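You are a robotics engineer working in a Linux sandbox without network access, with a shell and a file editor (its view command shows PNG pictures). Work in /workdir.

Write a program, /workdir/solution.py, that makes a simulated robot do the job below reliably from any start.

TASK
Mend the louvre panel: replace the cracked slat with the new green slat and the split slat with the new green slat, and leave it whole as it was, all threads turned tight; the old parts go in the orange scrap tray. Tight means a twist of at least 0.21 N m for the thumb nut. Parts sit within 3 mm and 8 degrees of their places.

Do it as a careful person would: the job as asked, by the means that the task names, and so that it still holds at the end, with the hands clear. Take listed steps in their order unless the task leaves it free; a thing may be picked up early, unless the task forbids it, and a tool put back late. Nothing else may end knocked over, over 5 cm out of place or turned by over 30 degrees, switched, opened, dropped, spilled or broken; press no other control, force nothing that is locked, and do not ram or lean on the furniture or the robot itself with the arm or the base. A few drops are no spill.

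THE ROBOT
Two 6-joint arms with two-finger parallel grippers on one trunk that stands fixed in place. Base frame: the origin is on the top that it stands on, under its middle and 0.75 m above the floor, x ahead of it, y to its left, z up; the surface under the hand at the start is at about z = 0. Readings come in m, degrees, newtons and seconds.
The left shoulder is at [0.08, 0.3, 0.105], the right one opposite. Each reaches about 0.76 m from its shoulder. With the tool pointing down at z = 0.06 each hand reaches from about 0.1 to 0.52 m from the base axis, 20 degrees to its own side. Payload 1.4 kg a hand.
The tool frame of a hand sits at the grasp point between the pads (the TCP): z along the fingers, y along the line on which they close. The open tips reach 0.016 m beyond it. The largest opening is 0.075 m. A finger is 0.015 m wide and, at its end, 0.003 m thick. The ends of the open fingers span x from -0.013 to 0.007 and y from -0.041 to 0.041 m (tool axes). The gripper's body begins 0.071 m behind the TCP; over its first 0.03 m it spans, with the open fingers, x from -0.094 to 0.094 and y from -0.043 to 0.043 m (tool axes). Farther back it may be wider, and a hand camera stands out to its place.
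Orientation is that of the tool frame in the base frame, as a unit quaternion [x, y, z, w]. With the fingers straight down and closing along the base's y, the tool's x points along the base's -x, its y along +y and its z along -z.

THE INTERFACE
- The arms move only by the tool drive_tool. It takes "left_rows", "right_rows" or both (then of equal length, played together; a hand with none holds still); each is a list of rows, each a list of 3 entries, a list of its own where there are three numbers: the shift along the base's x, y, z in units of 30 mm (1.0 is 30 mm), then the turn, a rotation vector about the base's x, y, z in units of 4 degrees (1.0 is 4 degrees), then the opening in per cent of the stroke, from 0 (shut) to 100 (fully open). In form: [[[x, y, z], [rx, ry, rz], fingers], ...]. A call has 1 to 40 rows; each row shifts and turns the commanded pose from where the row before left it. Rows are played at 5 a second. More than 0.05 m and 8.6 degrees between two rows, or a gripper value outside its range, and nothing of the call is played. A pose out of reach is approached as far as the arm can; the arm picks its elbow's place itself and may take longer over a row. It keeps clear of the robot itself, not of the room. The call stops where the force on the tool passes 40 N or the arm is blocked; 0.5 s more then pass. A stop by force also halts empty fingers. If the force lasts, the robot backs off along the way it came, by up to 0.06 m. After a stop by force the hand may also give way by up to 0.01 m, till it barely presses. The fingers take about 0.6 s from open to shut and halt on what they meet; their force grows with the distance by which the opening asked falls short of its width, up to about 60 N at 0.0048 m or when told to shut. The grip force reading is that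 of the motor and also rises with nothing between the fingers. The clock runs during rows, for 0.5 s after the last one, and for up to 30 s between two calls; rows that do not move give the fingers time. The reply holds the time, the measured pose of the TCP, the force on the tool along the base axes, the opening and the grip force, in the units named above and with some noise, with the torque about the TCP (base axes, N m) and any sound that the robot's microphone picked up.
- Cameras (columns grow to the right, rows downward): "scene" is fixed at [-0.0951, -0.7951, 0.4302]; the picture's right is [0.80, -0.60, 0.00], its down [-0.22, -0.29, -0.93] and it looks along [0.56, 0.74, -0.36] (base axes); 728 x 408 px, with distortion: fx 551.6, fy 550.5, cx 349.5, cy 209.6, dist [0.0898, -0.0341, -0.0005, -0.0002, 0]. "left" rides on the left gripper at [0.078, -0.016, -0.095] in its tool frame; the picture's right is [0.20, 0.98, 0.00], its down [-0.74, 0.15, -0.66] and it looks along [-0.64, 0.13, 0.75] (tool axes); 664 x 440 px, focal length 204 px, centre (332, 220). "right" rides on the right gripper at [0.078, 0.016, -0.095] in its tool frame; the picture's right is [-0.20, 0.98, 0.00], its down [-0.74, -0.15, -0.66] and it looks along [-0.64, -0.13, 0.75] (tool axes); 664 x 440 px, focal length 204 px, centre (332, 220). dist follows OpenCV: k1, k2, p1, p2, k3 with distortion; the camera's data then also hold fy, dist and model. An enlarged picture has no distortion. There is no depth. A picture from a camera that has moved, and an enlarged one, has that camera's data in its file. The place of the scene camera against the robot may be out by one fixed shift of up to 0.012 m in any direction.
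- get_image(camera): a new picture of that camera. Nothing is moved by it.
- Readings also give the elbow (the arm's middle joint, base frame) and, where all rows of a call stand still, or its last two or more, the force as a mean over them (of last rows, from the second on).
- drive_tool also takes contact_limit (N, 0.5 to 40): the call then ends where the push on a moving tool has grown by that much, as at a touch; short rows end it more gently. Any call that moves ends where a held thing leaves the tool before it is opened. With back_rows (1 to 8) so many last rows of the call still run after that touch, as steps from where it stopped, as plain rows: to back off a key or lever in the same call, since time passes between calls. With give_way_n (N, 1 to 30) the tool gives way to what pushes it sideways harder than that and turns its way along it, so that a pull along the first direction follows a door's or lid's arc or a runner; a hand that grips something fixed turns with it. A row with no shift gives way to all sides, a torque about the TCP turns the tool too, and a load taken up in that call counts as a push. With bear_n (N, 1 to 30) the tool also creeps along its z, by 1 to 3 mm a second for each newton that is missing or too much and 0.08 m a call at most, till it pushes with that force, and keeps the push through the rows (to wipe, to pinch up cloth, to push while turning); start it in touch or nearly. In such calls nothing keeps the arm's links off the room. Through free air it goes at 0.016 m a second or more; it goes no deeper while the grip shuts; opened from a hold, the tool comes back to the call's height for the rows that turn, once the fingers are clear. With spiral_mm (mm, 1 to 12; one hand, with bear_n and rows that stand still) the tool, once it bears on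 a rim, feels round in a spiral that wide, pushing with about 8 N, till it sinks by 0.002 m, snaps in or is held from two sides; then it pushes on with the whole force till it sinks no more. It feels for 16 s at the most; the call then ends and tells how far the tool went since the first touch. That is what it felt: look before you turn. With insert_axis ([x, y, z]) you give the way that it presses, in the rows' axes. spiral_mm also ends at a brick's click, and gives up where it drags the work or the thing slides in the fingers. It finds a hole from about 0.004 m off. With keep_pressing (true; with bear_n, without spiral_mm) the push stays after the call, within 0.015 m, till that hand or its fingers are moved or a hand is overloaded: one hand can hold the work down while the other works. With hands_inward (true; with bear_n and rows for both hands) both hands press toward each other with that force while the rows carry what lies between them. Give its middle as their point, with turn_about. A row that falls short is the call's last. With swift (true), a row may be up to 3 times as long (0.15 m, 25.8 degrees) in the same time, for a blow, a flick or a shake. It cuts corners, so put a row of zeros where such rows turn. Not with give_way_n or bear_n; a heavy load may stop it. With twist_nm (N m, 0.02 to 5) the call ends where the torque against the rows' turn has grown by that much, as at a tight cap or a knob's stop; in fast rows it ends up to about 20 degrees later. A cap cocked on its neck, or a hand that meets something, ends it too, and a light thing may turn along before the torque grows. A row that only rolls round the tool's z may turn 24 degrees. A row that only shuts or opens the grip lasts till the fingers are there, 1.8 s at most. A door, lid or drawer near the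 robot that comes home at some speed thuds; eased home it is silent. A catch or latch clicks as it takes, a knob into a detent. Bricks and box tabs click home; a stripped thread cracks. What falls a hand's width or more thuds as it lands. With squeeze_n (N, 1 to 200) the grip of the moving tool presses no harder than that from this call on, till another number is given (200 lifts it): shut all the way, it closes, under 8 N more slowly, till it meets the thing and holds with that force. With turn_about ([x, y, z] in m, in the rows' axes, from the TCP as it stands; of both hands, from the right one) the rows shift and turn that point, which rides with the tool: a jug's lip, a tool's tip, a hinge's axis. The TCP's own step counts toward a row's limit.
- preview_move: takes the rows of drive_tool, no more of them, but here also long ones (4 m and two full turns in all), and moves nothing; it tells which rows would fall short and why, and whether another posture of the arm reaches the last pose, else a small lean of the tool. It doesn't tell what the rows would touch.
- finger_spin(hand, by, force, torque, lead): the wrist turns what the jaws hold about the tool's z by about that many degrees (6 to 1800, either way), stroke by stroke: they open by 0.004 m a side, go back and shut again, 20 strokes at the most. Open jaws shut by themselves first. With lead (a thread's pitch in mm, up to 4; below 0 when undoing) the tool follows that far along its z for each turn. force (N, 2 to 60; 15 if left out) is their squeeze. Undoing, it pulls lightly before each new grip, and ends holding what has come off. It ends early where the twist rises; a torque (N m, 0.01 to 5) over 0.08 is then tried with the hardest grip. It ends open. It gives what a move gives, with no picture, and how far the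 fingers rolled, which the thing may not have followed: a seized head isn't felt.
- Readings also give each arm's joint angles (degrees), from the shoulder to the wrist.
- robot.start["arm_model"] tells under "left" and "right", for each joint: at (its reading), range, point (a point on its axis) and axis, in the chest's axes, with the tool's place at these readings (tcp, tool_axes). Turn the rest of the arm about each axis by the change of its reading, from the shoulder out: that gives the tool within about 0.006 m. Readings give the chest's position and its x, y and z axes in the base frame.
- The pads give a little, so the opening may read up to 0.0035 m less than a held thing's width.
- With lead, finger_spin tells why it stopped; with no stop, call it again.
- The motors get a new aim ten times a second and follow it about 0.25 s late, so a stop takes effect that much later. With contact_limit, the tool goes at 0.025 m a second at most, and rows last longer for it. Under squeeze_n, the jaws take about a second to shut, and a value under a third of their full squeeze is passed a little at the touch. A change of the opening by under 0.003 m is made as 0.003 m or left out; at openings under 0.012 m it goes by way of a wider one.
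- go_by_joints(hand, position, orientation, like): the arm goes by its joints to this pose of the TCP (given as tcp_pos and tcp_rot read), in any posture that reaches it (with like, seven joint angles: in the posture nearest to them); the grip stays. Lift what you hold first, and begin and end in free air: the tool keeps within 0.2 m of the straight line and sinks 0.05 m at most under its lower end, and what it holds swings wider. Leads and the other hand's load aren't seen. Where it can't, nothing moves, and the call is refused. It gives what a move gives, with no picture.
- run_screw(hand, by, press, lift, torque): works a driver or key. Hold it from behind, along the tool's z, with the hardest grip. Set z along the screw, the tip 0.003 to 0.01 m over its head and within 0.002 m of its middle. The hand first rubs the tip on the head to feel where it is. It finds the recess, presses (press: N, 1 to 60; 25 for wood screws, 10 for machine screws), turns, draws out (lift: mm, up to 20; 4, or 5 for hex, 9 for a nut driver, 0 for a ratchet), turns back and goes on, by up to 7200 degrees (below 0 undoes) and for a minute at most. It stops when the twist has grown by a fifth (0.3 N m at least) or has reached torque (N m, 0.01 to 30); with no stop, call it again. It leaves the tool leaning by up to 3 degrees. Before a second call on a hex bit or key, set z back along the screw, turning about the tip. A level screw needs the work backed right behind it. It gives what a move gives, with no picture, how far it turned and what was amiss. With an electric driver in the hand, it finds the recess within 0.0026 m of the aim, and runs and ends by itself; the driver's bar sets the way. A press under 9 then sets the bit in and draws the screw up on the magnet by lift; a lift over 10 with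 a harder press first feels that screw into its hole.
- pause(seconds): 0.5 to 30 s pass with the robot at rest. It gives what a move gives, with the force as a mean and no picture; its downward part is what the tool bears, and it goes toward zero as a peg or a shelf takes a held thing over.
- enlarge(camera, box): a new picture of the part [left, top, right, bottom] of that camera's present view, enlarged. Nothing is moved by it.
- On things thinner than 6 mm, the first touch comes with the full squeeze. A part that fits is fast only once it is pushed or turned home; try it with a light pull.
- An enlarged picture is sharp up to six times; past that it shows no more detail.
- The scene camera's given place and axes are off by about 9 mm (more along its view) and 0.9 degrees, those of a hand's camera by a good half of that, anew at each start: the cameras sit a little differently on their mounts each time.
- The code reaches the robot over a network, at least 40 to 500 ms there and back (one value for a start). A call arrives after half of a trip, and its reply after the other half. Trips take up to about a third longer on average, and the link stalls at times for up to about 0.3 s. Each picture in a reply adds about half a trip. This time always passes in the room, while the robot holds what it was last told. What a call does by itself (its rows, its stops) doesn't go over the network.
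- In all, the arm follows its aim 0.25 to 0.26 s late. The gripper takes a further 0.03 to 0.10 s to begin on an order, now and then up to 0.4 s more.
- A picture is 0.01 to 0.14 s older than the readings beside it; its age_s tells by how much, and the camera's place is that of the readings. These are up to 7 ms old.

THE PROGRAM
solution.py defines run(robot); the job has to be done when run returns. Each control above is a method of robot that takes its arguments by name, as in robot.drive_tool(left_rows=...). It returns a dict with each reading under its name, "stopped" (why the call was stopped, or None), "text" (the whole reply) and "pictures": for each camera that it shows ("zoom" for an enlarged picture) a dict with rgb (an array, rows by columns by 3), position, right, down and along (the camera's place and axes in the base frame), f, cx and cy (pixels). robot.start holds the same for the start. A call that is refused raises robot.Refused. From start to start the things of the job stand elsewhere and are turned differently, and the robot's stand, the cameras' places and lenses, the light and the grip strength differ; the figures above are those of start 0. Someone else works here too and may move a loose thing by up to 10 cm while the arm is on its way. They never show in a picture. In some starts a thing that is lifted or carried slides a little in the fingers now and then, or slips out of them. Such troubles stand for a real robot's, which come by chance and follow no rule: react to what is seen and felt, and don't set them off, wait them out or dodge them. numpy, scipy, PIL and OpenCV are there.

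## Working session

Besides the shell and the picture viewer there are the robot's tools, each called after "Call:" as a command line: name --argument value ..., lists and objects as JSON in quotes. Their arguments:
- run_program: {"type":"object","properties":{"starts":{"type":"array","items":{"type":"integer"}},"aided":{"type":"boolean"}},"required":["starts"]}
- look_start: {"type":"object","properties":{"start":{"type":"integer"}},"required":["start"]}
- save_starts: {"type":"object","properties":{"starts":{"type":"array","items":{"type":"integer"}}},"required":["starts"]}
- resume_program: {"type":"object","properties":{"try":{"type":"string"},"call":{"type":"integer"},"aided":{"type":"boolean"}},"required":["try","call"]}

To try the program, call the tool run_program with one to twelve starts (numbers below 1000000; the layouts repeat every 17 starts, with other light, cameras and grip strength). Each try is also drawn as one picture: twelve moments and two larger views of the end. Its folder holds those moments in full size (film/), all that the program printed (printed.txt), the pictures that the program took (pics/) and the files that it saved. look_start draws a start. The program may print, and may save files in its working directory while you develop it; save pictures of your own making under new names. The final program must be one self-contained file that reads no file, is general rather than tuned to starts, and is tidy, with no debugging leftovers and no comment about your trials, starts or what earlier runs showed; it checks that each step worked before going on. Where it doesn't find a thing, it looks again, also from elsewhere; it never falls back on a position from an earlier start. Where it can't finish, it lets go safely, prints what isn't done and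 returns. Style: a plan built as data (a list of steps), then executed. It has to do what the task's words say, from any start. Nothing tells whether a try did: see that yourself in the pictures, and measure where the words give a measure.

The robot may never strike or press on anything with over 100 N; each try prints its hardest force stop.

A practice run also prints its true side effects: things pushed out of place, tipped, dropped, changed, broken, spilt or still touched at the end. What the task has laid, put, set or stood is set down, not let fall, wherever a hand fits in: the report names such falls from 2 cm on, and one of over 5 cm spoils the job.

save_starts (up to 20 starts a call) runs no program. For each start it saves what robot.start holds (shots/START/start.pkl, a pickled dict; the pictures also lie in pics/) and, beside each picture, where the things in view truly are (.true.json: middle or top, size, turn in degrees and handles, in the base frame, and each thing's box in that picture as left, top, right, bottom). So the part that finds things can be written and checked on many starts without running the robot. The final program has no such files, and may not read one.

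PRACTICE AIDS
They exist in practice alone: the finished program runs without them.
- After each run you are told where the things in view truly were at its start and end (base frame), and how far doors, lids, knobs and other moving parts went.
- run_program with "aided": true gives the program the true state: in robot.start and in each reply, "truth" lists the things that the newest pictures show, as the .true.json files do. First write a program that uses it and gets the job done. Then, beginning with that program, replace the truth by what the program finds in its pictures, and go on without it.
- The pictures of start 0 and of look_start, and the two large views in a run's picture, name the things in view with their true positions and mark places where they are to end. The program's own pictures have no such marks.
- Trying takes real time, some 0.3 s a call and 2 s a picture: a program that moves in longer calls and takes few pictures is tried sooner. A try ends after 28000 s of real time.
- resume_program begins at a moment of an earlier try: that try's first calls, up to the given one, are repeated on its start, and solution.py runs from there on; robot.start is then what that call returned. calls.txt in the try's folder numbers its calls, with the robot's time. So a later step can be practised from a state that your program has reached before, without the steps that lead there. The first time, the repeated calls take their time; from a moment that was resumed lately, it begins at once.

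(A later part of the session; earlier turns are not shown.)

```bash
cd /workdir && cat src/d_arm.py src/g_plan.py
```

```text
# ---------------------------------------------------------------- an arm

JOINTS = [0, 1, 3, 4, 5, 6]
STROKE = 0.075
STILL = np.zeros(6)
CLEAR = 0.095
STIFFNESS = 2500
HOMES = {"right": flat(0.25, -0.40, 0, 0.16) @ DOWN, "left": flat(0.24, 0.42, 0, 0.16) @ DOWN}
TIP_MARK = (0.0060, 0.0016, 0.0145)


class Arm:
    """One arm. Poses given to it and by it are true ones: its calibration corrects the readings."""

    def __init__(self, robot, side):
        self.robot, self.side = robot, side
        start = robot.start
        model, chest = start["arm_model"][side], np.array(start["chest position"])
        self.model_joints = np.radians(model["at"])[JOINTS]
        self.limits = np.radians(model["range"])[JOINTS]
        self.pivots = np.array(model["point"])[JOINTS] + chest
        self.axes = np.array(model["axis"])[JOINTS]
        self.model_tool = shift(*(np.array(model["tcp"]) + chest))
        self.model_tool[:3, :3] = Rotation.from_matrix(np.transpose(model["tool_axes"])).as_matrix()
        self.note(start)
        self.given_mount = self.mount = inv(self.read) @ camera_pose(start["pictures"][side])
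        self.errors, self.base = np.zeros(12), np.eye(4)
        self.fingers = 100.0
        self.partner = self.held = self.in_hand = self.grip = self.lost = None

    def note(self, reply):
        side = self.side
        self.read = shift(*reply[side + "_tcp_pos"])
        self.read[:3, :3] = Rotation.from_quat(reply[side + "_tcp_rot"]).as_matrix()
        self.joints = np.radians(reply[side + "_joint angles"])[JOINTS]
        self.opening = reply[side + "_opening"]
        self.force, self.torque = np.array(reply[side + "_ft_force"]), np.array(reply[side + "_torque"])
        return reply

    # kinematics

    def forward(self, joints):
        """The tool's pose and the Jacobian at these joint angles."""
        T, pivots, axes = np.eye(4), [], []
        turns = Rotation.from_rotvec(self.axes * (joints - self.model_joints)[:, None]).as_matrix()
        for pivot, axis, R in zip(self.pivots, self.axes, turns):
            pivots.append(apply(T, pivot))
            axes.append(T[:3, :3] @ axis)
            T = T @ np.r_[np.c_[R, pivot - R @ pivot], [[0, 0, 0, 1]]]
        T = T @ self.model_tool
        return T, np.c_[np.cross(axes, T[:3, 3] - pivots), axes].T

    def solve(self, goal):
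        """Joint angles that come nearest to a pose, position first, and the pose that they give."""
        joints, scale = self.joints.copy(), np.repeat([1, 0.05], 3)
        low, high = self.limits.T + np.radians([[1], [-1]])
        T, J = self.forward(joints)
        joints[-1] = (joints[-1] + gap(T, goal)[3:] @ J[3:, -1] + np.pi) % (2 * np.pi) - np.pi
        joints = np.clip(joints, low, high)
        for _ in range(60):
            T, J = self.forward(joints)
            miss, J = gap(T, goal) * scale, J * scale[:, None]
            pull = J.T @ miss
            J = J * ~((joints <= low) & (pull < 0) | (joints >= high) & (pull > 0))
            step = np.linalg.solve(J.T @ J + 1e-5 * np.eye(6), J.T @ miss)
            if np.abs(step).max() < 2e-4:
                break
            joints = np.clip(joints + step * min(1, 0.3 / np.abs(step).max()), low, high)
        return joints, T

    def correction(self, joints):
        """The motion from the read pose to the true one: each joint has an offset and a slope."""
        true_joints = joints + self.errors[:6] + self.errors[6:] * (joints - self.model_joints)
        return self.base @ self.forward(true_joints)[0] @ inv(self.forward(joints)[0])

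    def true_pose(self, read, joints):
        return self.correction(joints) @ read

    def read_pose(self, true):
        """What the readings will be at a true pose."""
        read = true
        for _ in range(2):
            read = inv(self.correction(self.solve(read)[0])) @ true
        return read

    def aim(self, true):
        """The readings to aim at for a true pose, or for the nearest one in reach."""
        read = self.read_pose(true)
        nearest = self.solve(read)[1]
        return read if distance(read, nearest) < 0.5 * MM else nearest

    @property
    def tool(self):
        return self.true_pose(self.read, self.joints)

    def reaches(self, goal):
        read = self.read_pose(goal)
        return distance(read, self.solve(read)[1]) < 2 * MM

    def has_room(self, goal, opening, obstacles, slack):
        """Whether the hand can get to a pose along its fingers."""
        path = [goal, goal @ shift(z=-0.01), goal @ shift(z=-0.03)]
        points = np.vstack([apply(pose, hand_points(opening)) for pose in path])
        stands = [cylinder(*self.pivots[0, :2], 0.07, (0, 0.2)), cylinder(0, 0, 0.075, (0, 0.6))]
        clear = max(overlap(points, obstacles), depth_in(points, stands)) < slack
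        return clear and self.reaches(path[0]) and self.reaches(path[-1])

    # motion

    def row(self, step=STILL, fingers=None):
        fingers = self.fingers if fingers is None else fingers
        return [list(step[:3] / 0.03), list(np.degrees(step[3:]) / 4), fingers]

    def drive(self, rows, **options):
        reply = self.note(self.robot.drive_tool(**{self.side + "_rows": rows}, **options))
        if self.held and abs(self.opening - self.grip.width) > 3 * MM:
            self.lost, self.held = self.held, None
            raise Failed(f"a {self.lost[0]} slipped out of the fingers")
        return reply

    def head_for(self, read_goal, pace, gain=1.0, **options):
        step = gap(self.read, read_goal) * gain
        n = max(np.linalg.norm(step[:3]) / pace, np.linalg.norm(step[3:]) / np.radians(8), 1)
        n = min(int(np.ceil(n)), 39)
        return self.drive([self.row(step / n)] * n + [self.row()], **options)

    def move(self, goal, within=5 * MM, pace=0.025):
        """Go straight to a pose through free air and settle there."""
        read_goal = self.aim(goal)
        for attempt in range(3 if within > MM else 5):
            reply = self.head_for(read_goal, pace, 1.0 if attempt < 2 else 0.6)
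            push = np.linalg.norm(self.force)
            if push > 15:
                self.drive([self.row(np.r_[self.force / STIFFNESS + self.force / push * 5 * MM, 0, 0, 0])])
            if push > 15 or reply["stopped"]:
                raise Failed(f"the {self.side} arm met something on its way")
            if distance(self.read, read_goal) < within:
                break

    def travel(self, goal, within=5 * MM):
        """Go up, across and down to a pose, with the other arm out of the way unless that holds something."""
        if goal is not HOMES[self.side] and not self.partner.held:
            self.partner.go_home()
        height = max(CLEAR, min(self.tool[2, 3], goal[2, 3]))
        if distance(at_height(self.tool, 0), at_height(goal, 0)) > 0.012:
            if self.tool[2, 3] < height - 0.01:
                self.move(at_height(self.tool, height), within=0.02)
            if goal[2, 3] < height - 0.01:
                self.move(at_height(goal, height), within=0.02)
        self.move(goal, within)

    def go_home(self):
        if distance(self.tool, HOMES[self.side]) > 0.04:
            self.travel(HOMES[self.side], within=0.02)

    def pull(self, way, limit=9.0):
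        """Shift the tool by a vector; tell whether something holds it back."""
        return bool(self.head_for(self.aim(shift(*way) @ self.tool), 4 * MM, contact_limit=limit)["stopped"])

    def creep(self, goal, way, step=2.5 * MM, steer=True):
        """Go in short steps along a direction up to a pose; stop and tell where something resists."""
        for _ in range(40):
            left = (goal - self.tool)[:3, 3] @ way
            if left < 0.5 * MM:
                break
            if steer:
                ahead = shift(*(-way * max(left - step, 0))) @ goal
            else:
                ahead = shift(*(way * min(left, step))) @ self.tool
            self.head_for(self.aim(ahead), 4 * MM)
            if -self.force @ way > 3 or np.linalg.norm(self.torque) > 0.13:
                return True
        return False

    def ease(self, way):
        """Take back most of the push after a touch."""
        self.drive([self.row(np.r_[way * min(self.force @ way + 1, 0) / STIFFNESS, 0, 0, 0])])

    def bear_down(self, push):
        """Shut the fingers and press down on what they hold; return the row that takes the push back."""
        down, count = np.r_[-4 * MM * UP, 0, 0, 0], 0
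        self.drive([self.row(fingers=0)])
        while count < 5 and (count < 2 or self.force[2] < push):
            self.drive([self.row(down, 0), self.row(fingers=0)])
            print("DEV bear", self.force, self.torque, self.read[2, 3])
            count += 1
        return self.row(-count * down, 0)

    def wiggle(self, radius, yaw):
        """Feel round in widening circles, rocking about the upright."""
        a = np.linspace(0, 4 * np.pi, 21)
        reach = np.sin(np.pi * np.linspace(0, 1, 21) ** 1.5) ** 0.7
        path = np.c_[radius * np.cos(a), radius * np.sin(a), np.zeros((21, 3)), np.radians(yaw) * np.sin(1.5 * a)] * reach[:, None]
        self.drive([self.row(step) for step in np.diff(path, axis=0)] + [self.row()])

    def set_fingers(self, opening, **options):
        self.fingers = float(np.clip(100 * opening / STROKE, 0, 100))
        self.drive([self.row()] * 2, **options)

    def rows_through(self, poses, fingers):
        reads = [self.read_pose(pose) for pose in poses]
        return [self.row(gap(a, b), fingers) for a, b in zip(reads, reads[1:])]

    # seeing

    def look(self):
        view = View(self.robot.get_image(camera=self.side)["pictures"][self.side], self)
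        self.read, self.plain_view = view.read, view
        return view

    def zoom(self, points, margin=12):
        """An enlarged picture of these points in the room."""
        plain = self.plain_view
        pixels = plain.pixels(apply(inv(self.tool @ self.mount), points))
        low, high = pixels.min(0) - margin, pixels.max(0) + margin
        half = plain.size / 2 * np.clip(((high - low) / plain.size).max(), 1 / 6, 1)
        middle = np.clip((low + high) / 2, half, plain.size - half)
        window = [int(round(v)) for v in (*(middle - half), *(middle + half))]
        return View(self.robot.enlarge(camera=self.side, box=window)["pictures"]["zoom"], self)

    def tip_marks(self, opening):
        x, y, z = TIP_MARK
        return np.array([(x, s * (opening / 2 + y), z) for s in both(1)])

    def find_tips(self, view):
        """Pixels of the two fingertips against the bare table."""
        marks = apply(inv(self.mount), self.tip_marks(view.opening))
        image = view.image
        warmth = image[..., 0] - image[..., 2]
        tips = []
        for pixel, scale in zip(view.pixels(marks), view.f / marks[:, 2]):
            half = int(0.014 * scale)
            u, v = np.maximum(pixel.astype(int) - half, 0)
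            window = warmth[v:v + 2 * half, u:u + 2 * half]
            table, finger = np.median(window[:4]), np.percentile(window, 2)
            dark = window < (table + finger) / 2
            labels = cv2.connectedComponents(np.uint8(dark))[1]
            rim = labels[-1][labels[-1] > 0]
            if table - finger < 25 or not len(rim):
                return None
            rows, columns = np.nonzero(labels == np.bincount(rim).argmax())
            top = rows < rows.min() + 1.4 * MM * scale
            tips.append((u + columns[top].mean() + 0.5, v + rows[top].mean() + 0.5))
        return np.array(tips)

    def calibrate_mount(self):
        """Find where the camera sits on the hand from the fingertips at two openings."""
        self.look()
        sightings = []
        for opening in (0.03, STROKE):
            self.set_fingers(opening)
            view = self.zoom(apply(self.tool, self.tip_marks(STROKE)), margin=30)
            tips = self.find_tips(view)
            if tips is None:
                return False
            sightings.append((view, tips))

        def mount(x):
            return shift(*x[:3]) @ self.given_mount @ from_twist(np.r_[0, 0, 0, x[3:]])

        def misses(x):
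            seen = [view.pixels(apply(inv(mount(x)), self.tip_marks(view.opening))) - tips for view, tips in sightings]
            return np.r_[np.ravel(seen), x[:3] / 0.006, x[3:] / np.radians(0.3)]

        result = least_squares(misses, np.zeros(6), x_scale=0.01)
        if np.abs(result.fun[:8]).max() > 2.0:
            return False
        self.mount = mount(result.x)
        return True

    def calibrate_joints(self, sightings):
        """Find the joint errors from [(view, pose of one still, level thing in that view's camera)]."""
        first = sightings[0][0].camera @ sightings[0][1]
        spread = np.radians(np.repeat([2.5, 0.5], 6))

        def misses(x):
            self.errors = x[3:]
            thing = flat(x[0], x[1], np.degrees(x[2]))
            out = [gap(view.tool, thing @ inv(seen) @ inv(self.mount)) for view, seen in sightings]
            return np.r_[np.ravel(out / np.repeat([0.8 * MM, np.radians(0.2)], 3)), x[3:] / spread]

        start = np.r_[first[:2, 3], np.radians(heading(first)), self.errors]
        result = least_squares(misses, start, x_scale=0.01, loss="soft_l1", f_scale=1.5)
        misfit = np.sqrt(np.mean(misses(result.x) ** 2))
        return flat(*result.x[:2], np.degrees(result.x[2])), misfit


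PLAN = [
    ("calibrate the right arm", Job.calibrate_right),
    ("find the damaged slats", Job.find_damage),
    ("calibrate the left arm", Job.calibrate_left),
    ("find the new slats and the tray", Job.find_supplies),
    ("take off the near nut", Job.take_off, ("nut", NEAR)),
    ("take off the far nut", Job.take_off, ("nut", FAR)),
    ("take off the near strip", Job.take_off, ("strip", NEAR)),
    ("take off the far strip", Job.take_off, ("strip", FAR)),
    ("lay the first damaged slat in the tray", Job.scrap_slat, 0),
    ("put in the first new slat", Job.put_in_slat, 0),
    ("lay the second damaged slat in the tray", Job.scrap_slat, 1),
    ("put in the second new slat", Job.put_in_slat, 1),
    ("check that all slats sit right", Job.check_slats),
    ("put on the far strip", Job.put_on_strip, FAR),
    ("put on the near strip", Job.put_on_strip, NEAR),
    ("put on the far nut", Job.put_on_nut, FAR),
    ("tighten the far nut", Job.tighten_nut, FAR),
    ("put on the near nut", Job.put_on_nut, NEAR),
    ("tighten the near nut", Job.tighten_nut, NEAR),
    ("take the hands away", Job.clear_hands),
]
ATTEMPTS = 8


def carry_out(job, robot, name, step, *arguments):
    """Do one step of the plan, again where it goes wrong; tell whether it got done."""
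    for attempt in range(ATTEMPTS):
        try:
            if attempt:
                job.take_stock()
            step(job, *arguments)
            return True
        except (Failed, robot.Refused) as trouble:
            print(f"While trying to {name}: {trouble}.")
    return False


def run(robot):
    job = Job(robot)
    for number, step in enumerate(PLAN):
        if not carry_out(job, robot, *step):
            job.give_up()
            print("Not done:", "; ".join(name for name, *_ in PLAN[number:]))
            return
    print("The panel is mended.")
```

```bash
cd /workdir && sed -n 1,420p src/f_job.py
```

```text
# ---------------------------------------------------------------- grips

# A way to hold a part: the tool's pose in the part's axes, the opening before the grip, and the width held.
Grip = namedtuple("Grip", "tool gap width")
MOST_LEAN = 38


def nut_grip(pitch=0, aside=0.0, height=0.0082):
    return Grip(BODIES["nut"].axes @ turn(x=pitch) @ flat(0, aside, 90, height) @ DOWN, 0.038, 0.0268)


def strip_grip(x=-0.012, on_edge=False):
    tool = turn(x=90) @ shift(x, 0, 0.018) if on_edge else shift(x, 0, 0.0138)
    return Grip(BODIES["strip"].axes @ tool @ DOWN, *((0.022, 0.009) if on_edge else (0.038, 0.028)))


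def edge_grip(x=-0.015, height=0.0197):
    """A slat by its faces, over its upper edge."""
    return Grip(turn(x=SLAT_LEAN) @ shift(x, 0, height) @ DOWN, 0.016, 0.005)


def side_grip(x=0.0, height=0.0095, opening=0.06):
    """A slat across its width."""
    return Grip(BODIES["slat"].axes @ shift(x, 0, height) @ DOWN, opening, 0.042)


# The grips with which parts go into the frame, and those for parts that lie anyhow; the better ones first.
GRIPS = {"nut": nut_grip(), "strip": strip_grip(), "slat": edge_grip()}
SIDE_GRIPS = [side_grip(x, height, opening) for height in (0.0095, 0.013) for opening in (0.06, 0.052) for x in (0, -0.03, 0.03)]
PASSING_GRIPS = [side_grip(0.048, height, opening) for height in (0.0095, 0.013) for opening in (0.06, 0.052)]
ANY_GRIPS = {
    "nut": [nut_grip(s * pitch, aside, height) for pitch in (0, 20, 52, 62, 75, 90, 142, 150, 160, 180) for s in both(1)
            for height, aside in ((0.0105, 0), (0.0115, 0.004), (0.0115, -0.004), (0.0138, 0.004), (0.0138, -0.007))],
    "strip": [strip_grip(x, on_edge) for x in (-0.012, 0.02, -0.04, 0.05, -0.07, 0.085, -0.1, 0.12)
              for on_edge in (False, True)],
    "slat": SIDE_GRIPS + [edge_grip(x, height) for height in (0.0197, 0.028) for x in (-0.015, 0.02, -0.045)],
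}
PAD_PLANE = np.array([1, 0, 1, 0, 1, 0])

# How a part goes into its seat: its poses on the way down; the height at which it rests and the slack on that; below
# what height over it the hand feels round a catch, with what radii (mm) and yaws (degrees); and how far aside it is
# aimed in further attempts (mm). A slat goes between the rails one end after the other.
Way = namedtuple("Way", "path rests_at slack feel_below feel aside")
SLAT_PATH = [shift(x * MM, 0, z * MM) @ turn(y=-tip) for x, z, tip in ((1.5, 32, 4), (1.5, 26.5, 4), (-1.5, 20, 4), (-1.5, 17, 0))]
WAYS = {
    "nut": Way([shift(z=0.014)], 6 * MM, 2.5 * MM, 0.02, [(2, 0), (3, 0), (3.5, 0), (4.5, 0)], (0, 1.2)),
    "strip": Way([shift(z=0.024)], 0, 2.5 * MM, 0.03, [(1.5, 2), (2, 3), (2.5, 4), (3, 4)], (0.7, 0)),
    "slat": Way(SLAT_PATH, 0, 6 * MM, 0.018, [(1.5, 0.5), (2.5, 1), (3.5, 1.5), (3.5, 2)], (1, 0)),
}


# ---------------------------------------------------------------- the job

LEFT_REACH, MIDDLE, PUSH = -0.04, (0.28, -0.1), 0.04
OVERVIEW = flat(-0.05, 0.03, 0, 0.14) @ DOWN
TURNING_HEIGHT, NUT_CLEARANCE = 0.0225, 0.008
PITCH, THREAD, HALF_TURNS = MM, 6 * MM, 13
LOOSEN, TIGHTEN = (-45, 135), (135, -45)
HOLD_DOWN, TIGHT = 7.0, 0.37


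class Job:
    """The steps of the plan. Each can be begun again after take_stock, and goes on from what it finds."""

    def __init__(self, robot):
        self.right, self.left = Arm(robot, "right"), Arm(robot, "left")
        self.right.partner, self.left.partner = self.left, self.right
        self.room = Room(self.right, self.left)
        self.damaged, self.missed = [], []
        self.spots = {}
        self.half_turns_on = dict.fromkeys((NEAR, FAR), HALF_TURNS)

    @property
    def frame(self):
        return self.room.pose[FRAME]

    def hover(self, place, within=3 * MM):
        """Take the right hand to a pose that is given in the frame's axes, and see the frame from there."""
        arm, room = self.right, self.room
        for _ in range(4):
            before = self.frame
            arm.travel(level(before) @ place, within)
            if room.sight(FRAME, [arm.look()]):
                return
            self.spots.clear()
            try:
                room.find(arm, FRAME, before[:2, 3], LOOKS["frame"])
            finally:
                room.pose.setdefault(FRAME, before)
        raise Failed("the frame does not stay in sight")

    # getting ready

    def first_sight(self, arm, stance, around):
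        """Find the frame with an arm whose wrist may be off by some degrees; return the view, if it is there."""
        arm.errors, arm.base = np.zeros(12), np.eye(4)
        arm.travel(stance, within=0.02)
        view, found = arm.look(), []
        for wrist in ((0, 0), (4, 0), (-4, 0), (0, 4), (0, -4), (4, 4), (4, -4), (-4, 4), (-4, -4)):
            arm.errors[3:5] = np.radians(wrist)
            found += [(share, inv(view.camera) @ pose)
                      for share, pose in self.room.candidates(view, FRAME, LOOKS["frame"], around, 0.2, count=1)]
        arm.errors = np.zeros(12)
        share, seen = max(found, key=lambda entry: entry[0], default=(0, None))
        return (view, seen) if share > LIKELY else None

    def calibrate_mount(self, arm, places):
        for place in places:
            arm.travel(place @ shift(z=0.07) @ DOWN, within=0.02)
            if arm.calibrate_mount():
                return
        raise Failed(f"the {arm.side} fingertips are not to be seen")

    def calibrate_joints(self, arm, first, viewpoints):
        """Look at the frame from several sides; return its pose as this arm sees it, if the views agree."""
        sightings = [first]
        frame, misfit = arm.calibrate_joints(sightings)
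        for x, y, z, yaw, roll in viewpoints:
            arm.travel(frame @ flat(x, y, yaw, z) @ turn(x=roll) @ DOWN, within=0.02)
            view = arm.look()
            pose, share = fit([view], self.room.solids(FRAME), frame, (10, 10, 10, 3, 3, 3), reaches=(10, 5, 3, 1.5))
            if share > LIKELY:
                sightings.append((view, inv(view.camera) @ pose))
                frame, misfit = arm.calibrate_joints(sightings)
        print("DEV", len(sightings), misfit, np.degrees(arm.errors).round(2), fmt6(gap(arm.given_mount, arm.mount)))
        return frame if len(sightings) > len(viewpoints) / 2 + 1 and misfit < 2 else None

    def calibrate_right(self):
        arm = self.right
        viewpoints = [(-0.09, -0.02, 0.11, -20, 0), (-0.08, 0, 0.11, 90, 0), (0.07, 0, 0.10, 80, 0), (0.07, 0, 0.10, 0, 0),
                      (0, 0.10, 0.12, 0, 35), (0, -0.06, 0.12, 0, 35), (-0.04, 0.08, 0.14, 0, 0)]
        bare_places = [flat(-0.02, 0.175, 90), flat(-0.04, -0.225), flat(-0.02, -0.26, 90), flat(-0.04, 0.23)]
        for x, y in ((0.26, -0.17), (0.22, -0.24), (0.29, -0.10), (0.26, -0.33), (0.26, 0.0)):
            first = self.first_sight(arm, flat(x, y, 0, LOOKOUT) @ DOWN, (x + 0.08, y))
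            if first:
                frame = arm.calibrate_joints([first])[0]
                self.calibrate_mount(arm, [frame @ place for place in bare_places])
                frame = self.calibrate_joints(arm, first, viewpoints)
                if frame is not None:
                    self.room.pose[FRAME] = frame
                    return
        raise Failed("the right arm does not get a clear sight of the frame")

    def calibrate_left(self):
        """The left arm is also made to agree with the right one on where the frame is."""
        arm, frame = self.left, level(self.frame)
        self.calibrate_mount(arm, [flat(x, y) for x, y in ((0.27, 0.36), (0.16, 0.06), (0.38, 0.02), (0.2, 0.45))])
        viewpoints = [(-0.1, 0.15, 0.11, -30, 0), (-0.04, 0.05, 0.13, 0, -30), (-0.12, 0.2, 0.12, -55, 0),
                      (-0.02, 0.2, 0.12, 0, -35), (-0.1, 0.15, 0.12, 30, 0)]
        for x, y in ((-0.1, 0.14), (-0.06, 0.1), (-0.12, 0.18)):
            first = self.first_sight(arm, frame @ flat(x, y, -10, 0.17) @ DOWN, frame[:2, 3])
            seen = self.calibrate_joints(arm, first, viewpoints) if first else None
            if seen is not None:
                if distance(seen, frame) > 0.03:
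                    self.hover(OVERVIEW, within=0.01)
                arm.base = level(self.frame) @ inv(seen)
                return
        raise Failed("the left arm does not get a clear sight of the frame")

    def find_damage(self):
        """A damaged slat's upper face is cracked and pale: much of it is far less green than the louvres are on the whole."""
        x, z = np.mgrid[-0.06:0.06:0.002, -0.012:0.0141:0.001]
        face = apply(turn(x=SLAT_LEAN), np.dstack([x, np.full_like(x, 0.0032), z]))
        for y in (0.09, 0.03, 0.14):
            self.hover(flat(-0.05, y, 0, 0.14) @ DOWN, within=0.01)
            greens = []
            for i in range(len(SLAT_Y)):
                colours, seen = self.right.plain_view.colours(apply(self.frame @ SEATS["slat", i], face), self.room.scenery())
                greens.append(greenness(colours[seen]))
            sound = np.median(np.concatenate(greens))
            cracked = [np.mean(green < sound / 3) if len(green) > 50 else 0.0 for green in greens]
            order = np.argsort(cracked)[::-1]
            print("DEV", np.round(cracked, 3))
            if cracked[order[1]] > 0.05 + 3 * cracked[order[2]]:
                self.damaged = [("slat", int(i)) for i in sorted(order[:2], reverse=True)]
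                return
        raise Failed("the two damaged slats cannot be told from the others")

    def find_supplies(self):
        self.room.find_tray()
        self.room.find_rest((0.3, 0.2))

    # taking hold

    def choose_grip(self, arm, part, grips):
        """The first grip that suits a loose part as it lies, and the index of the part's same pose that it is meant for."""
        pose = settled(part[0], self.room.pose[part])
        poses = same_poses(part[0], raised(pose, max(0, -apply(pose, corners(SOLIDS[part[0]]))[:, 2].min())))
        obstacles = self.room.scenery(part)
        for slack in (MM, 4 * MM):
            for grip in grips:
                for index, pose in enumerate(poses):
                    tool = pose @ grip.tool
                    misses = sum(distance(tool, other) < 4 * MM for other in self.missed)
                    if lean(tool) < 56 and misses < 2 and arm.has_room(tool, grip.gap, obstacles, slack):
                        return grip, index
        return None

    def close_on(self, arm, part, pose, grip):
        """Shut the fingers on a part at a pose; the pads centre and square it."""
        off = to_twist(inv(arm.tool) @ pose @ grip.tool)
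        arm.set_fingers(0)
        print("DEV gripped", fmt6(off), arm.opening)
        if abs(arm.opening - grip.width) > 3 * MM:
            self.missed.append(pose @ grip.tool)
            raise Failed(f"the fingers did not get hold of a {part[0]}")
        arm.held, arm.grip, arm.in_hand = part, grip, from_twist(off * PAD_PLANE) @ inv(grip.tool)
        self.missed.clear()
        self.room.last_found = None
        self.room.pose.pop(part, None)
        self.room.seated.discard(part)

    def reach_in(self, arm, goal):
        """Go the last way to a grip along the fingers."""
        arm.move(goal @ shift(z=-0.025), within=2 * MM)
        if arm.creep(goal, goal[:3, 2], step=5 * MM):
            arm.ease(goal[:3, 2])

    def lift(self, arm, height):
        if arm.pull(height * UP):
            raise Failed(f"a {arm.held[0]} is stuck")

    def pick_up(self, arm, part, grips):
        """See a loose part from two places and pick it up; the hand stays empty if it is not there or is hemmed in."""
        room, kind = self.room, part[0]
        choice = self.choose_grip(arm, part, grips)
        if not choice:
            return self.look_for(part)
        grip, index = choice

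        def pose():
            return same_poses(kind, settled(kind, room.pose[part]))[index]

        def view():
            plain = arm.look()
            return arm.zoom(apply(room.pose[part], corners(SOLIDS[kind])), margin=16) if kind == "nut" else plain

        arm.set_fingers(grip.gap)
        tool = pose() @ grip.tool
        beside = max((tool @ shift(0, y, -0.062) for y in both(0.04)), key=lambda T: T[2, 3] + 0.01 * arm.reaches(T))
        arm.travel(beside, within=0.008)
        views = [view()]
        arm.move(tool @ shift(z=-0.05), within=3 * MM)
        if not room.sight(part, views + [view()], FAINT if part == room.last_found else LIKELY):
            return self.look_for(part)
        if distance(tool, pose() @ grip.tool) > 0.008 and not self.choose_grip(arm, part, [grip]):
            return
        arm.move(pose() @ grip.tool @ shift(z=-0.03), within=2 * MM)
        room.sight(part, views + [view()], LIKELY)
        goal = pose() @ grip.tool
        on_table = goal[2, 3] < 0.025
        if on_table and grip.width == SIDE_GRIPS[0].width:
            self.reach_in(arm, raised(goal, 0.003))
            arm.creep(raised(goal, -0.006), -UP, step=1.5 * MM)
            arm.ease(-UP)
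        else:
            self.reach_in(arm, goal)
        if (inv(arm.tool) @ goal)[2, 3] > 4 * MM:
            self.missed.append(goal)
            arm.pull(-0.04 * arm.tool[:3, 2])
            return self.push_clear(part) if on_table else None
        self.close_on(arm, part, pose(), grip)
        if arm.partner.held:
            self.let_go(arm.partner, 0.05)
            arm.partner.go_home()
        self.lift(arm, 0.02 if kind == "nut" else 0.04)

    def look_for(self, part):
        room = self.room
        if self.left.held:
            raise Failed("a slat is not to be seen in the left hand")
        on_rest = part in NEW_SLATS and distance(room.pose[part], room.pose[REST] @ SLOTS[NEW_SLATS.index(part)]) < 0.02
        if on_rest and not room.sight(REST, [room.survey(self.left, *room.pose[REST][:2, 3])]):
            return room.find_rest(room.pose[REST][:2, 3])
        room.astray[part] = room.pose.pop(part)
        room.locate(part)

    def take_out(self, part):
        """Take a strip or a slat out of the frame."""
        arm, grip = self.right, GRIPS[part[0]]
        place = SEATS[part] @ grip.tool
        arm.set_fingers(grip.gap)
        self.hover(place @ shift(z=-0.05))
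        arm.move(self.frame @ place @ shift(z=-0.028), within=2 * MM)
        self.room.sight(FRAME, [arm.look()])
        self.reach_in(arm, self.frame @ place)
        self.close_on(arm, part, self.frame @ SEATS[part], grip)
        self.lift(arm, 0.04)

    def fetch(self, part):
        """Get a part into the right hand with the grip that it goes into the frame with."""
        arm, kind = self.right, part[0]
        for _ in range(9):
            if part in self.room.seated:
                self.unscrew(part) if kind == "nut" else self.take_out(part)
            elif self.choose_grip(arm, part, [GRIPS[kind]]):
                self.pick_up(arm, part, [GRIPS[kind]])
            elif kind == "slat":
                self.hold_out(part)
            else:
                self.shift_fallen(part)
            if arm.held:
                return
        raise Failed(f"a {kind} cannot be got hold of")

    def hold_out(self, slat):
        """A slat that lies flat is held out by the left hand, leaning as it does in the frame."""
        arm, meeting = self.left, self.spot_for(slat) @ shift(z=0.075)
        if not arm.held:
            self.fetch_left(slat, PASSING_GRIPS)
        arm.travel(meeting @ inv(arm.in_hand))
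        self.room.pose[slat] = arm.tool @ arm.in_hand

    def fetch_left(self, slat, grips):
        """Get a slat into the left hand; the right one lays it down for that where needed."""
        for _ in range(6):
            if slat in self.room.seated:
                self.take_out(slat)
                self.put_away(self.right)
            elif self.room.pose[slat][1, 3] > LEFT_REACH and self.choose_grip(self.left, slat, grips):
                self.pick_up(self.left, slat, grips)
            else:
                self.shift_fallen(slat)
            if self.left.held:
                return
        raise Failed("the left hand cannot get hold of a slat")

    def shift_fallen(self, part):
        """Pick a part up as it lies, and lay it down better."""
        kind, grips = part[0], ANY_GRIPS[part[0]]
        if self.choose_grip(self.right, part, grips):
            turning = kind == "nut" and tilt(self.room.pose[part]) > 60
            arm, spot = self.right, self.turning_spot(part) if turning else self.spot_for(part)
        elif kind != "strip" and self.choose_grip(self.left, part, grips):
            arm, spot = self.left, self.spot_for(NEW_SLATS[0])
        else:
            return self.push_clear(part)
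        self.pick_up(arm, part, grips)
        if arm.held:
            self.lay_down(arm, spot @ LOOKS[kind].pose)
            self.look_for(part)

    def pushes(self, part):
        """Poses of the shut fingers behind a part, each with the way to push it; those that free it best come first."""
        pose, obstacles = self.room.pose[part], self.room.scenery(part)
        points = apply(pose, edge_points(SOLIDS[part[0]], 0.004)[0])

        def cramped(axes):
            nearness = sum(max(depth_in(points + way * axes[:3, 1], obstacles), -0.02) for way in (0.01, PUSH))
            return nearness + 0.1 * np.linalg.norm(apply(axes, (0, PUSH, 0))[:2] - MIDDLE)

        ground = level(pose, max(points[:, 2].min(), 0))
        for axes in sorted((ground @ turn(z=yaw) for yaw in range(0, 360, 45)), key=cramped)[:5]:
            across, along, _ = apply(inv(axes), points).T
            for x in sorted(np.linspace(across.min(), across.max(), 41), key=abs):
                behind = along[np.abs(across - x) < 0.011].min() - 0.006
                yield axes @ shift(x, behind, 0.003) @ turn(x=-18) @ flat(0, 0, 180 * (axes[0, 0] < 0), 0.016) @ DOWN, axes[:3, 1]

    def push_clear(self, part):
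        """Where the fingers cannot get round a part, push it into the open with their tips."""
        room, obstacles = self.room, self.room.scenery(part)
        for (tool, way), arm in product(self.pushes(part), (self.right, self.left)):
            if arm.has_room(tool, 0, obstacles, 0):
                arm.set_fingers(0)
                arm.travel(tool @ shift(z=-0.05))
                self.reach_in(arm, tool)
                print("DEV push", way, fmt(tool @ DOWN), fmt6(gap(tool, arm.tool)))
                arm.pull(PUSH * way)
                arm.pull(-0.006 * way)
                arm.pull(-0.06 * arm.tool[:3, 2])
                arm.set_fingers(STROKE)
                room.pose[part] = shift(*(PUSH / 2 * way)) @ room.pose[part]
                return self.look_for(part)
        room.astray[part] = room.pose.pop(part)
        raise Failed(f"a {part[0]} lies where the fingers cannot get at it")

    def inspect_hold(self, arm, over_frame=False):
        """See in close pictures how the held part lies in the fingers; over the frame, only a small change is believed."""
        kind, plain = arm.held[0], arm.look()
        in_hand = from_twist(to_twist(arm.in_hand @ arm.grip.tool) * PAD_PLANE) @ inv(arm.grip.tool)
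        window = [(-0.105, 0, 0), (-0.02, 0, 0)] if kind == "slat" else corners(SOLIDS["nut"][:1])
        views = [arm.zoom(apply(arm.tool @ in_hand, window))] + [plain] * (kind != "nut")
        tool, solids, others = views[0].tool, moved(SOLIDS[kind], in_hand), self.room.scenery(arm.held)
        pose, share = fit(views, solids, tool, (3, 0.3, 5, 0.1, 0.3 if kind == "nut" else 1.5, 0.3), others)
        if share < SURE and (kind == "nut" or not over_frame):
            sought = seek(views, solids, LOOKS[kind].tell, [tool], (7, 0.3, 5, 0.1, 5, 0.3), others)
            pose, share = max((pose, share), (sought[0], sought[1] - 0.1), key=lambda found: found[1])
        print("DEV in hand", fmt(arm.in_hand @ arm.grip.tool), "->", fmt(inv(tool) @ pose @ in_hand @ arm.grip.tool), "%.2f" % share)
        if share > (SURE if over_frame and kind != "nut" else LIKELY):
            arm.in_hand = inv(tool) @ pose @ in_hand

    # letting go

    def let_go(self, arm, back):
        """Open the fingers and draw them back along their length."""
        arm.held = None
        arm.set_fingers(min(arm.grip.gap, arm.grip.width + 0.011))
        arm.pull(-back * arm.tool[:3, 2])

    def lay_down(self, arm, pose):
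        """Lower the held part until it touches, as near to a pose as the hand can lean, and let it tip the rest."""
        part, axes = arm.held, BODIES[arm.held[0]].axes
        points = corners(SOLIDS[part[0]])
        rolled = [pose @ axes @ turn(x=roll) @ inv(axes) for roll in sorted(range(-180, 180, 2), key=abs)]
        held = min(rolled, key=lambda T: max(lean(T @ inv(arm.in_hand)), MOST_LEAN + 3 * (part[0] == "slat")))
        foot = points[apply(held, points)[:, 2].argmin()]
        if held is not rolled[0]:
            held = shift(*(apply(pose, foot) - apply(held, foot))) @ held
            held = raised(held, apply(pose, points)[:, 2].min() - apply(held, foot)[2])
        goal = held @ inv(arm.in_hand)
        arm.travel(raised(goal, 0.014), within=3 * MM)
        arm.creep(raised(goal, -0.012), -UP, step=3 * MM)
        print("DEV set down", fmt6(gap(goal, arm.tool)), arm.force, arm.torque)
        arm.ease(-UP)
        self.room.pose[part] = shift(*(arm.tool - goal)[:2, 3]) @ pose
        self.let_go(arm, 0.04)

    def find_spot(self, footprint, wish, room, usable, count=30, yaws=(0,)):
```

```bash
cd /workdir && sed -n 420,760p src/f_job.py
```

```text
    def find_spot(self, footprint, wish, room, usable, count=30, yaws=(0,)):
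        self.left.go_home()
        for dy in (0, -0.08, 0.08):
            self.room.survey(self.right, wish[0, 3] - 0.05, wish[1, 3] + dy)
            for spot in islice(self.room.free_spots(footprint, wish, room), count):
                for yaw in yaws:
                    if usable(spot @ turn(z=yaw)):
                        print("DEV spot", fmt(spot @ turn(z=yaw)))
                        return spot @ turn(z=yaw)
        raise Failed("there is no free place on the table")

    def spot_for(self, part):
        """A bare place where the right hand can lay a part; all slats share one that the left hand reaches too."""
        kind, side = part
        key = kind if kind == "slat" else part
        if key not in self.spots:
            frame, tool = level(self.frame), GRIPS[kind].tool
            if kind == "slat":
                footprint, wish, room, tool = (0.09, 0.036), frame @ shift(-0.02, 0.2), 0.03, shift(0, 0.008, 0.0185) @ tool
                wish[1, 3] = max(wish[1, 3], 0.02)
            elif kind == "strip":
                footprint, wish, room = FOOTPRINTS[kind], flat(0.27, -0.42 + 0.035 * side), 0.02
            else:
                wish = frame @ shift(-0.155, 0.04) if side == NEAR else flat(0.46, -0.39, heading(frame))
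                footprint, room = (0.02, 0.02), 0.025
            self.spots[key] = self.find_spot(footprint, wish, room, lambda spot: (kind != "slat" or spot[1, 3] > LEFT_REACH + 0.015)
                                             and self.right.reaches(spot @ tool) and self.right.reaches(raised(spot @ tool, 0.06)))
        return self.spots[key]

    def turning_spot(self, nut):
        """A bare place where the hand can lean to both sides, to turn a nut over by way of its rim."""
        def usable(spot):
            tools = [spot @ shift(z=0.014) @ turn(x=roll) @ flat(0, 0, 90, 0.012) @ DOWN for roll in both(MOST_LEAN)]
            return all(self.right.has_room(tool, GRIPS["nut"].gap, obstacles, 0) for tool in tools)

        if ("turning", nut) not in self.spots:
            obstacles = self.room.scenery(nut)
            self.spots["turning", nut] = self.find_spot((0.02, 0.02), flat(0.18, 0.02), 0.01, usable, 300, (-90, -75, -105, 0, 20, -30))
        return self.spots["turning", nut]

    def put_away(self, arm):
        """Lay the held part on its spot on the table."""
        part = arm.held
        pose = self.spot_for(part) @ LOOKS[part[0]].pose
        if arm.grip is GRIPS[part[0]] and part[0] != "slat":
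            if part[0] == "nut":
                self.carry_nut([self.nut_corner(part[1], pose), pose @ turn(z=90)])
            else:
                self.swing_strip()
            arm.travel(raised(pose @ arm.grip.tool, 0.02))
            self.inspect_hold(arm)
        self.lay_down(arm, pose)

    def put_in(self, seat, bias=shift()):
        """Get the held part into its seat and let it go there."""
        arm, part, way = self.right, self.right.held, WAYS[seat[0]]
        for side in (0, -1, 1, 0):
            height = self.lower_into(seat, bias @ shift(*np.multiply(way.aside, side * MM)))
            if height < way.slack:
                arm.ease(-UP)
                self.let_go(arm, 0.04)
                return self.confirm_seat(part, seat)
            self.lift(arm, way.path[0][2, 3] + 0.01 - way.rests_at - height)
        raise Failed(f"a {seat[0]} does not go into its seat")

    def lower_into(self, seat, bias):
        """Lower the held part until it rests, feeling round where it catches; return how high over its seat that is."""
        arm, way = self.right, WAYS[seat[0]]

        def tool(place):
            return SEATS[seat] @ place @ bias @ inv(arm.in_hand)

        def height():
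            print("DEV seat", fmt(inv(self.frame @ SEATS[seat]) @ arm.tool @ arm.in_hand), arm.force, arm.torque)
            return (inv(self.frame @ SEATS[seat]) @ arm.tool @ arm.in_hand)[2, 3] - way.rests_at

        if seat[0] == "slat":
            arm.travel(level(self.frame) @ shift(-0.03, 0.19, 0.08) @ inv(arm.in_hand), within=0.02)
            self.inspect_hold(arm)
        self.hover(tool(raised(way.path[0], 0.012)))
        self.inspect_hold(arm, over_frame=True)
        arm.move(self.frame @ tool(raised(way.path[0], 0.008)), within=2 * MM)
        self.room.sight(FRAME, [arm.look()])
        for place in way.path:
            if arm.creep(self.frame @ tool(place), -UP):
                break
        bottom = self.frame @ tool(shift(z=way.rests_at - 0.006))
        arm.creep(bottom, -UP)
        for radius, yaw in way.feel:
            if not 2 * MM < height() < way.feel_below:
                break
            arm.wiggle(radius * MM, yaw)
            if arm.force[2] < 4:
                arm.creep(bottom, -UP, steer=False)
        return height()

    def confirm_seat(self, part, seat):
        """See that a part sits in its seat; where one view leaves a doubt, look from elsewhere."""
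        arm, room, kind = self.right, self.room, part[0]
        for aside in (0, 0.02):
            if kind == "slat":
                room.pose.pop(part, None)
                room.seated.add(seat)
                self.hover(flat(0.065 - aside, SLAT_Y[seat[1]] + 0.02 + aside, 0, 0.1) @ DOWN, within=0.01)
                room.seated.remove(seat)
            else:
                arm.move(raised(arm.tool, aside))
                room.sight(FRAME, [arm.look()])
            room.pose[part] = raised(self.frame @ SEATS[seat], WAYS[kind].rests_at)
            view = arm.plain_view if kind == "strip" else arm.zoom(apply(room.pose[part], corners(SOLIDS[kind])))
            pose, share = fit([view], SOLIDS[kind], room.pose[part], (2, 2, 1, 1, 0.5, 1), room.scenery(part))
            print("DEV confirm", part, fmt(inv(room.pose[part]) @ pose), "%.2f" % share)
            if share > (SURE if kind == "slat" else FAINT) and room.sits_in(seat, pose):
                room.pose[part] = pose
                return room.note_if_seated(part)
        self.look_for(part)
        if seat not in room.seated:
            raise Failed(f"a {kind} does not sit in its seat")

    # after trouble

    def back_off(self):
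        """Note what has slipped, and draw empty hands out of wherever they are."""
        for arm in (self.right, self.left):
            self.room.pose.pop(arm.held or arm.lost, None)
            if arm.lost:
                self.room.astray[arm.lost], arm.lost = arm.tool @ arm.in_hand, None
            if not arm.held and arm.tool[2, 3] < CLEAR + 0.015:
                if arm.fingers == 0:
                    arm.set_fingers(arm.opening + 0.011)
                arm.pull(-0.04 * arm.tool[:3, 2])

    def take_stock(self):
        """Get back to empty hands and known places."""
        self.back_off()
        self.spots.clear()
        for arm in (self.right, self.left):
            if arm.held:
                self.put_away(arm)
        if FRAME in self.room.pose:
            with suppress(Failed):
                self.hover(OVERVIEW, within=0.01)
        for part in list(self.room.astray):
            self.room.arm_for(self.room.astray[part]).set_fingers(STROKE)
            self.room.locate(part)

    def give_up(self):
        """Set down whatever is held, let go, and take the hands away."""
        for arm in (self.right, self.left):
            for action in (self.put_away, self.lower_and_open):
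                with suppress(Failed, arm.robot.Refused):
                    if arm.held:
                        action(arm)
        with suppress(Failed, self.right.robot.Refused):
            self.back_off()
            self.clear_hands()

    def lower_and_open(self, arm):
        arm.creep(at_height(arm.tool, 0), -UP, step=5 * MM, steer=False)
        arm.ease(-UP)
        self.let_go(arm, 0.04)

    # nuts

    def over_stud(self, side, height, yaw):
        return self.frame @ SEATS["nut", side] @ flat(0, 0, yaw, TURNING_HEIGHT + height) @ DOWN

    def nut_height(self, side):
        return max(THREAD - self.half_turns_on[side] * PITCH / 2, 0)

    def follow_frame(self, side):
        """The frame creeps while a nut is turned; tell whether it is still there, flat on the table."""
        screen = cylinder(side * STUD_X, 0, 0.016, (STRIP_TOP, 0.06), HAND).moved(self.frame)
        pose, share = fit([self.right.look()], self.room.solids(FRAME), level(self.frame), (5, 5, 3, 1, 1, 3),
                          [screen] + self.room.loads())
        if share > FAINT:
            self.room.pose[FRAME] = pose
        return share > FAINT / 3 and (pose @ SEATS["nut", side])[2, 3] < STRIP_TOP + 0.005

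    def stroke_rows(self, side, height, yaws, home, count):
        """Go to the nut; return the rows that turn it, drawing the frame back toward home."""
        arm = self.right
        if not self.follow_frame(side):
            raise Failed("the frame has moved from under the hand")
        arm.move(self.over_stud(side, height, yaws[0]), within=1.5 * MM, pace=5 * MM)
        draw = (home - self.frame @ SEATS["nut", side])[:2, 3]
        draw = np.r_[draw * min(1, 2 * MM / (np.linalg.norm(draw) + 1e-9)), PITCH * (yaws[1] - yaws[0]) / 360]
        path = [shift(*(u * draw)) @ self.over_stud(side, height, yaws[0] + u * (yaws[1] - yaws[0]))
                for u in np.linspace(0, 1, count + 1)]
        return arm.rows_through(path, 0)

    def turn_back(self, side, height, yaw):
        """Open the fingers and turn them round the nut."""
        arm = self.right
        path = [self.over_stud(side, height, a) for a in np.linspace(self.hand_yaw(), yaw, 9)]
        if arm.drive([arm.row(), *arm.rows_through(path, arm.fingers), arm.row()], swift=True)["stopped"]:
            raise Failed("the hand was stopped beside a nut")

    def hand_yaw(self):
        return (heading(inv(self.frame) @ self.right.tool @ inv(DOWN)) + 135) % 360 - 135

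    def nut_corner(self, side, spot):
        """Nuts go along their strip and never across the louvres, where a fall would lose them."""
        y = np.clip((inv(self.frame) @ spot)[1, 3], -0.18, 0.18)
        return level(self.frame) @ flat(side * STUD_X, y, 90)

    def carry_nut(self, places):
        """Take the held nut over some places in turn, just higher than the studs."""
        arm = self.right
        self.inspect_hold(arm)
        height = STUD_TOP + NUT_CLEARANCE + arm.in_hand[2, 3]
        for goal in [arm.tool] + [place @ DOWN for place in places]:
            arm.move(at_height(goal, height), within=0.005, pace=0.015)

    def unscrew(self, nut):
        """Turn a nut off its stud and lift it. The frame is held down through the nut while that is still tight."""
        arm, side, grip = self.right, nut[1], GRIPS["nut"]
        arm.set_fingers(grip.gap)
        self.hover(SEATS[nut] @ flat(0, 0, LOOSEN[0], 0.048) @ DOWN)
        home, shut = self.frame @ SEATS[nut], arm.row(fingers=0)
        while self.half_turns_on[side] > 0:
            height = self.nut_height(side)
            rows = self.stroke_rows(side, height, LOOSEN, home, 10)
            if self.half_turns_on[side] >= HALF_TURNS:
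                rows.append(arm.bear_down(HOLD_DOWN))
            arm.drive([shut, *rows, shut], swift=True, **({"twist_nm": 0.15} if self.half_turns_on[side] <= 3 else {}))
            self.half_turns_on[side] -= 1
            self.turn_back(side, self.nut_height(side), LOOSEN[0] if self.half_turns_on[side] else 90)
        self.follow_frame(side)
        arm.move(self.over_stud(side, THREAD, 90), pace=5 * MM)
        loose = raised(self.frame @ SEATS[nut], THREAD)
        arm.move(loose @ grip.tool, within=MM, pace=5 * MM)
        self.close_on(arm, nut, loose, grip)
        arm.move(raised(arm.tool, 0.013), pace=4 * MM)
        if not self.follow_frame(side):
            arm.move(loose @ grip.tool, pace=3 * MM)
            self.let_go(arm, 0.03)
            self.room.seated.add(nut)
            self.half_turns_on[side] = 3
            raise Failed("a nut is not yet off its thread")

    def put_on_nut(self, side):
        arm, nut = self.right, ("nut", side)
        if nut not in self.room.seated:
            self.fetch(nut)
            self.carry_nut([self.nut_corner(side, arm.tool), self.nut_corner(side, self.frame)])
            self.put_in(nut)

    def twist_home(self, side, height):
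        """Turn the gripped nut on in small steps, holding the frame down through it; tell whether it has got tight."""
        arm, twists, tight = self.right, [], False
        release = arm.bear_down(HOLD_DOWN)
        while not tight and len(twists) < 24:
            yaw = self.hand_yaw()
            if yaw < TIGHTEN[1] - 5 or (len(twists) > 4 and np.mean(twists[-3:]) < 0.08):
                break
            arm.drive(arm.rows_through([self.over_stud(side, height, a) for a in (yaw, yaw - 2)], 0) + [arm.row(fingers=0)] * 3)
            print("DEV tighten %.1f" % self.hand_yaw(), arm.force, arm.torque, DEV["truth"] and arm.look() and truth("frame") or [], truth("nut"))
            twists.append(arm.torque[2])
            tight = sum(twists[-2:]) / 2 > TIGHT or sum(twists[-8:]) / 8 > 0.82 * TIGHT
        arm.drive([release, arm.row(fingers=0)])
        return tight

    def tighten_nut(self, side):
        arm, nut = self.right, ("nut", side)
        arm.set_fingers(GRIPS["nut"].gap)
        self.hover(SEATS[nut] @ flat(0, 0, TIGHTEN[0], 0.055) @ DOWN)
        home, shut = self.frame @ SEATS[nut], arm.row(fingers=0)
        for _ in range(HALF_TURNS + 9):
            height = self.nut_height(side)
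            stopped = arm.drive([shut, *self.stroke_rows(side, height, TIGHTEN, home, 30), shut], twist_nm=0.12)["stopped"]
            self.half_turns_on[side] += 1
            print("DEV stroke", self.half_turns_on[side], "%.1f" % self.hand_yaw(), arm.torque, truth("nut"))
            if stopped and self.twist_home(side, height):
                arm.set_fingers(GRIPS["nut"].gap)
                arm.pull(0.04 * UP)
                return
            self.turn_back(side, height, TIGHTEN[0])
        raise Failed("a nut does not get tight")

    # strips and slats

    def take_off(self, part):
        """Take a nut or a strip off the frame and lay it on the table."""
        spot, room = self.spot_for(part), self.room
        if part in room.seated or distance(room.pose[part], spot, lever=0) > 0.03:
            self.fetch(part)
            self.put_away(self.right)

    def swing_strip(self):
        """A strip is turned a quarter round between the frame and its spot, where it has room to swing."""
        self.right.travel(flat(0.3, -0.27, 45, CLEAR) @ DOWN, within=0.02)

    def put_on_strip(self, side):
        strip = ("strip", side)
        if strip not in self.room.seated:
            self.fetch(strip)
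            self.inspect_hold(self.right)
            self.swing_strip()
            self.put_in(strip, shift(y=-side * 0.4 * MM))

    def in_tray(self, slat):
        if slat not in self.room.pose:
            return False
        ends = apply(inv(level(self.room.pose[TRAY])) @ self.room.pose[slat], [(x, 0, 0) for x in both(0.08)])
        return (np.abs(ends) < (*FOOTPRINTS["tray"], 0.03)).all()

    def scrap_slat(self, k):
        """The right hand takes a damaged slat out and lays it down; the left one lays it in the tray."""
        arm, room, slat = self.left, self.room, self.damaged[k]
        if slat in room.seated:
            self.spots.pop("slat", None)
            self.spot_for(slat)
        if not self.in_tray(slat) or self.choose_grip(arm, slat, ANY_GRIPS["slat"]):
            self.fetch_left(slat, ANY_GRIPS["slat"])
            room.find_tray()
            self.lay_down(arm, level(room.pose[TRAY]) @ shift(0, 0.03 - 0.06 * k, TRAY_FLOOR) @ LOOKS["slat"].pose)
            if not room.sight(slat, [arm.look()]):
                self.look_for(slat)
            if not self.in_tray(slat):
                raise Failed("an old slat is not in the tray")
        room.pose["slat", f"old {k}"] = room.pose.pop(slat)

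    def put_in_slat(self, k):
        if self.damaged[k] not in self.room.seated:
            self.fetch(NEW_SLATS[k])
            self.put_in(self.damaged[k])

    def check_slats(self):
        """All slats have to sit in their notches before the strips go on."""
        for seat in [("slat", i) for i in range(len(SLAT_Y))]:
            if seat in self.room.seated:
                self.confirm_seat(seat, seat)
            else:
                self.fetch(seat)
                self.put_in(seat)

    def clear_hands(self):
        self.right.go_home()
        self.left.go_home()
```

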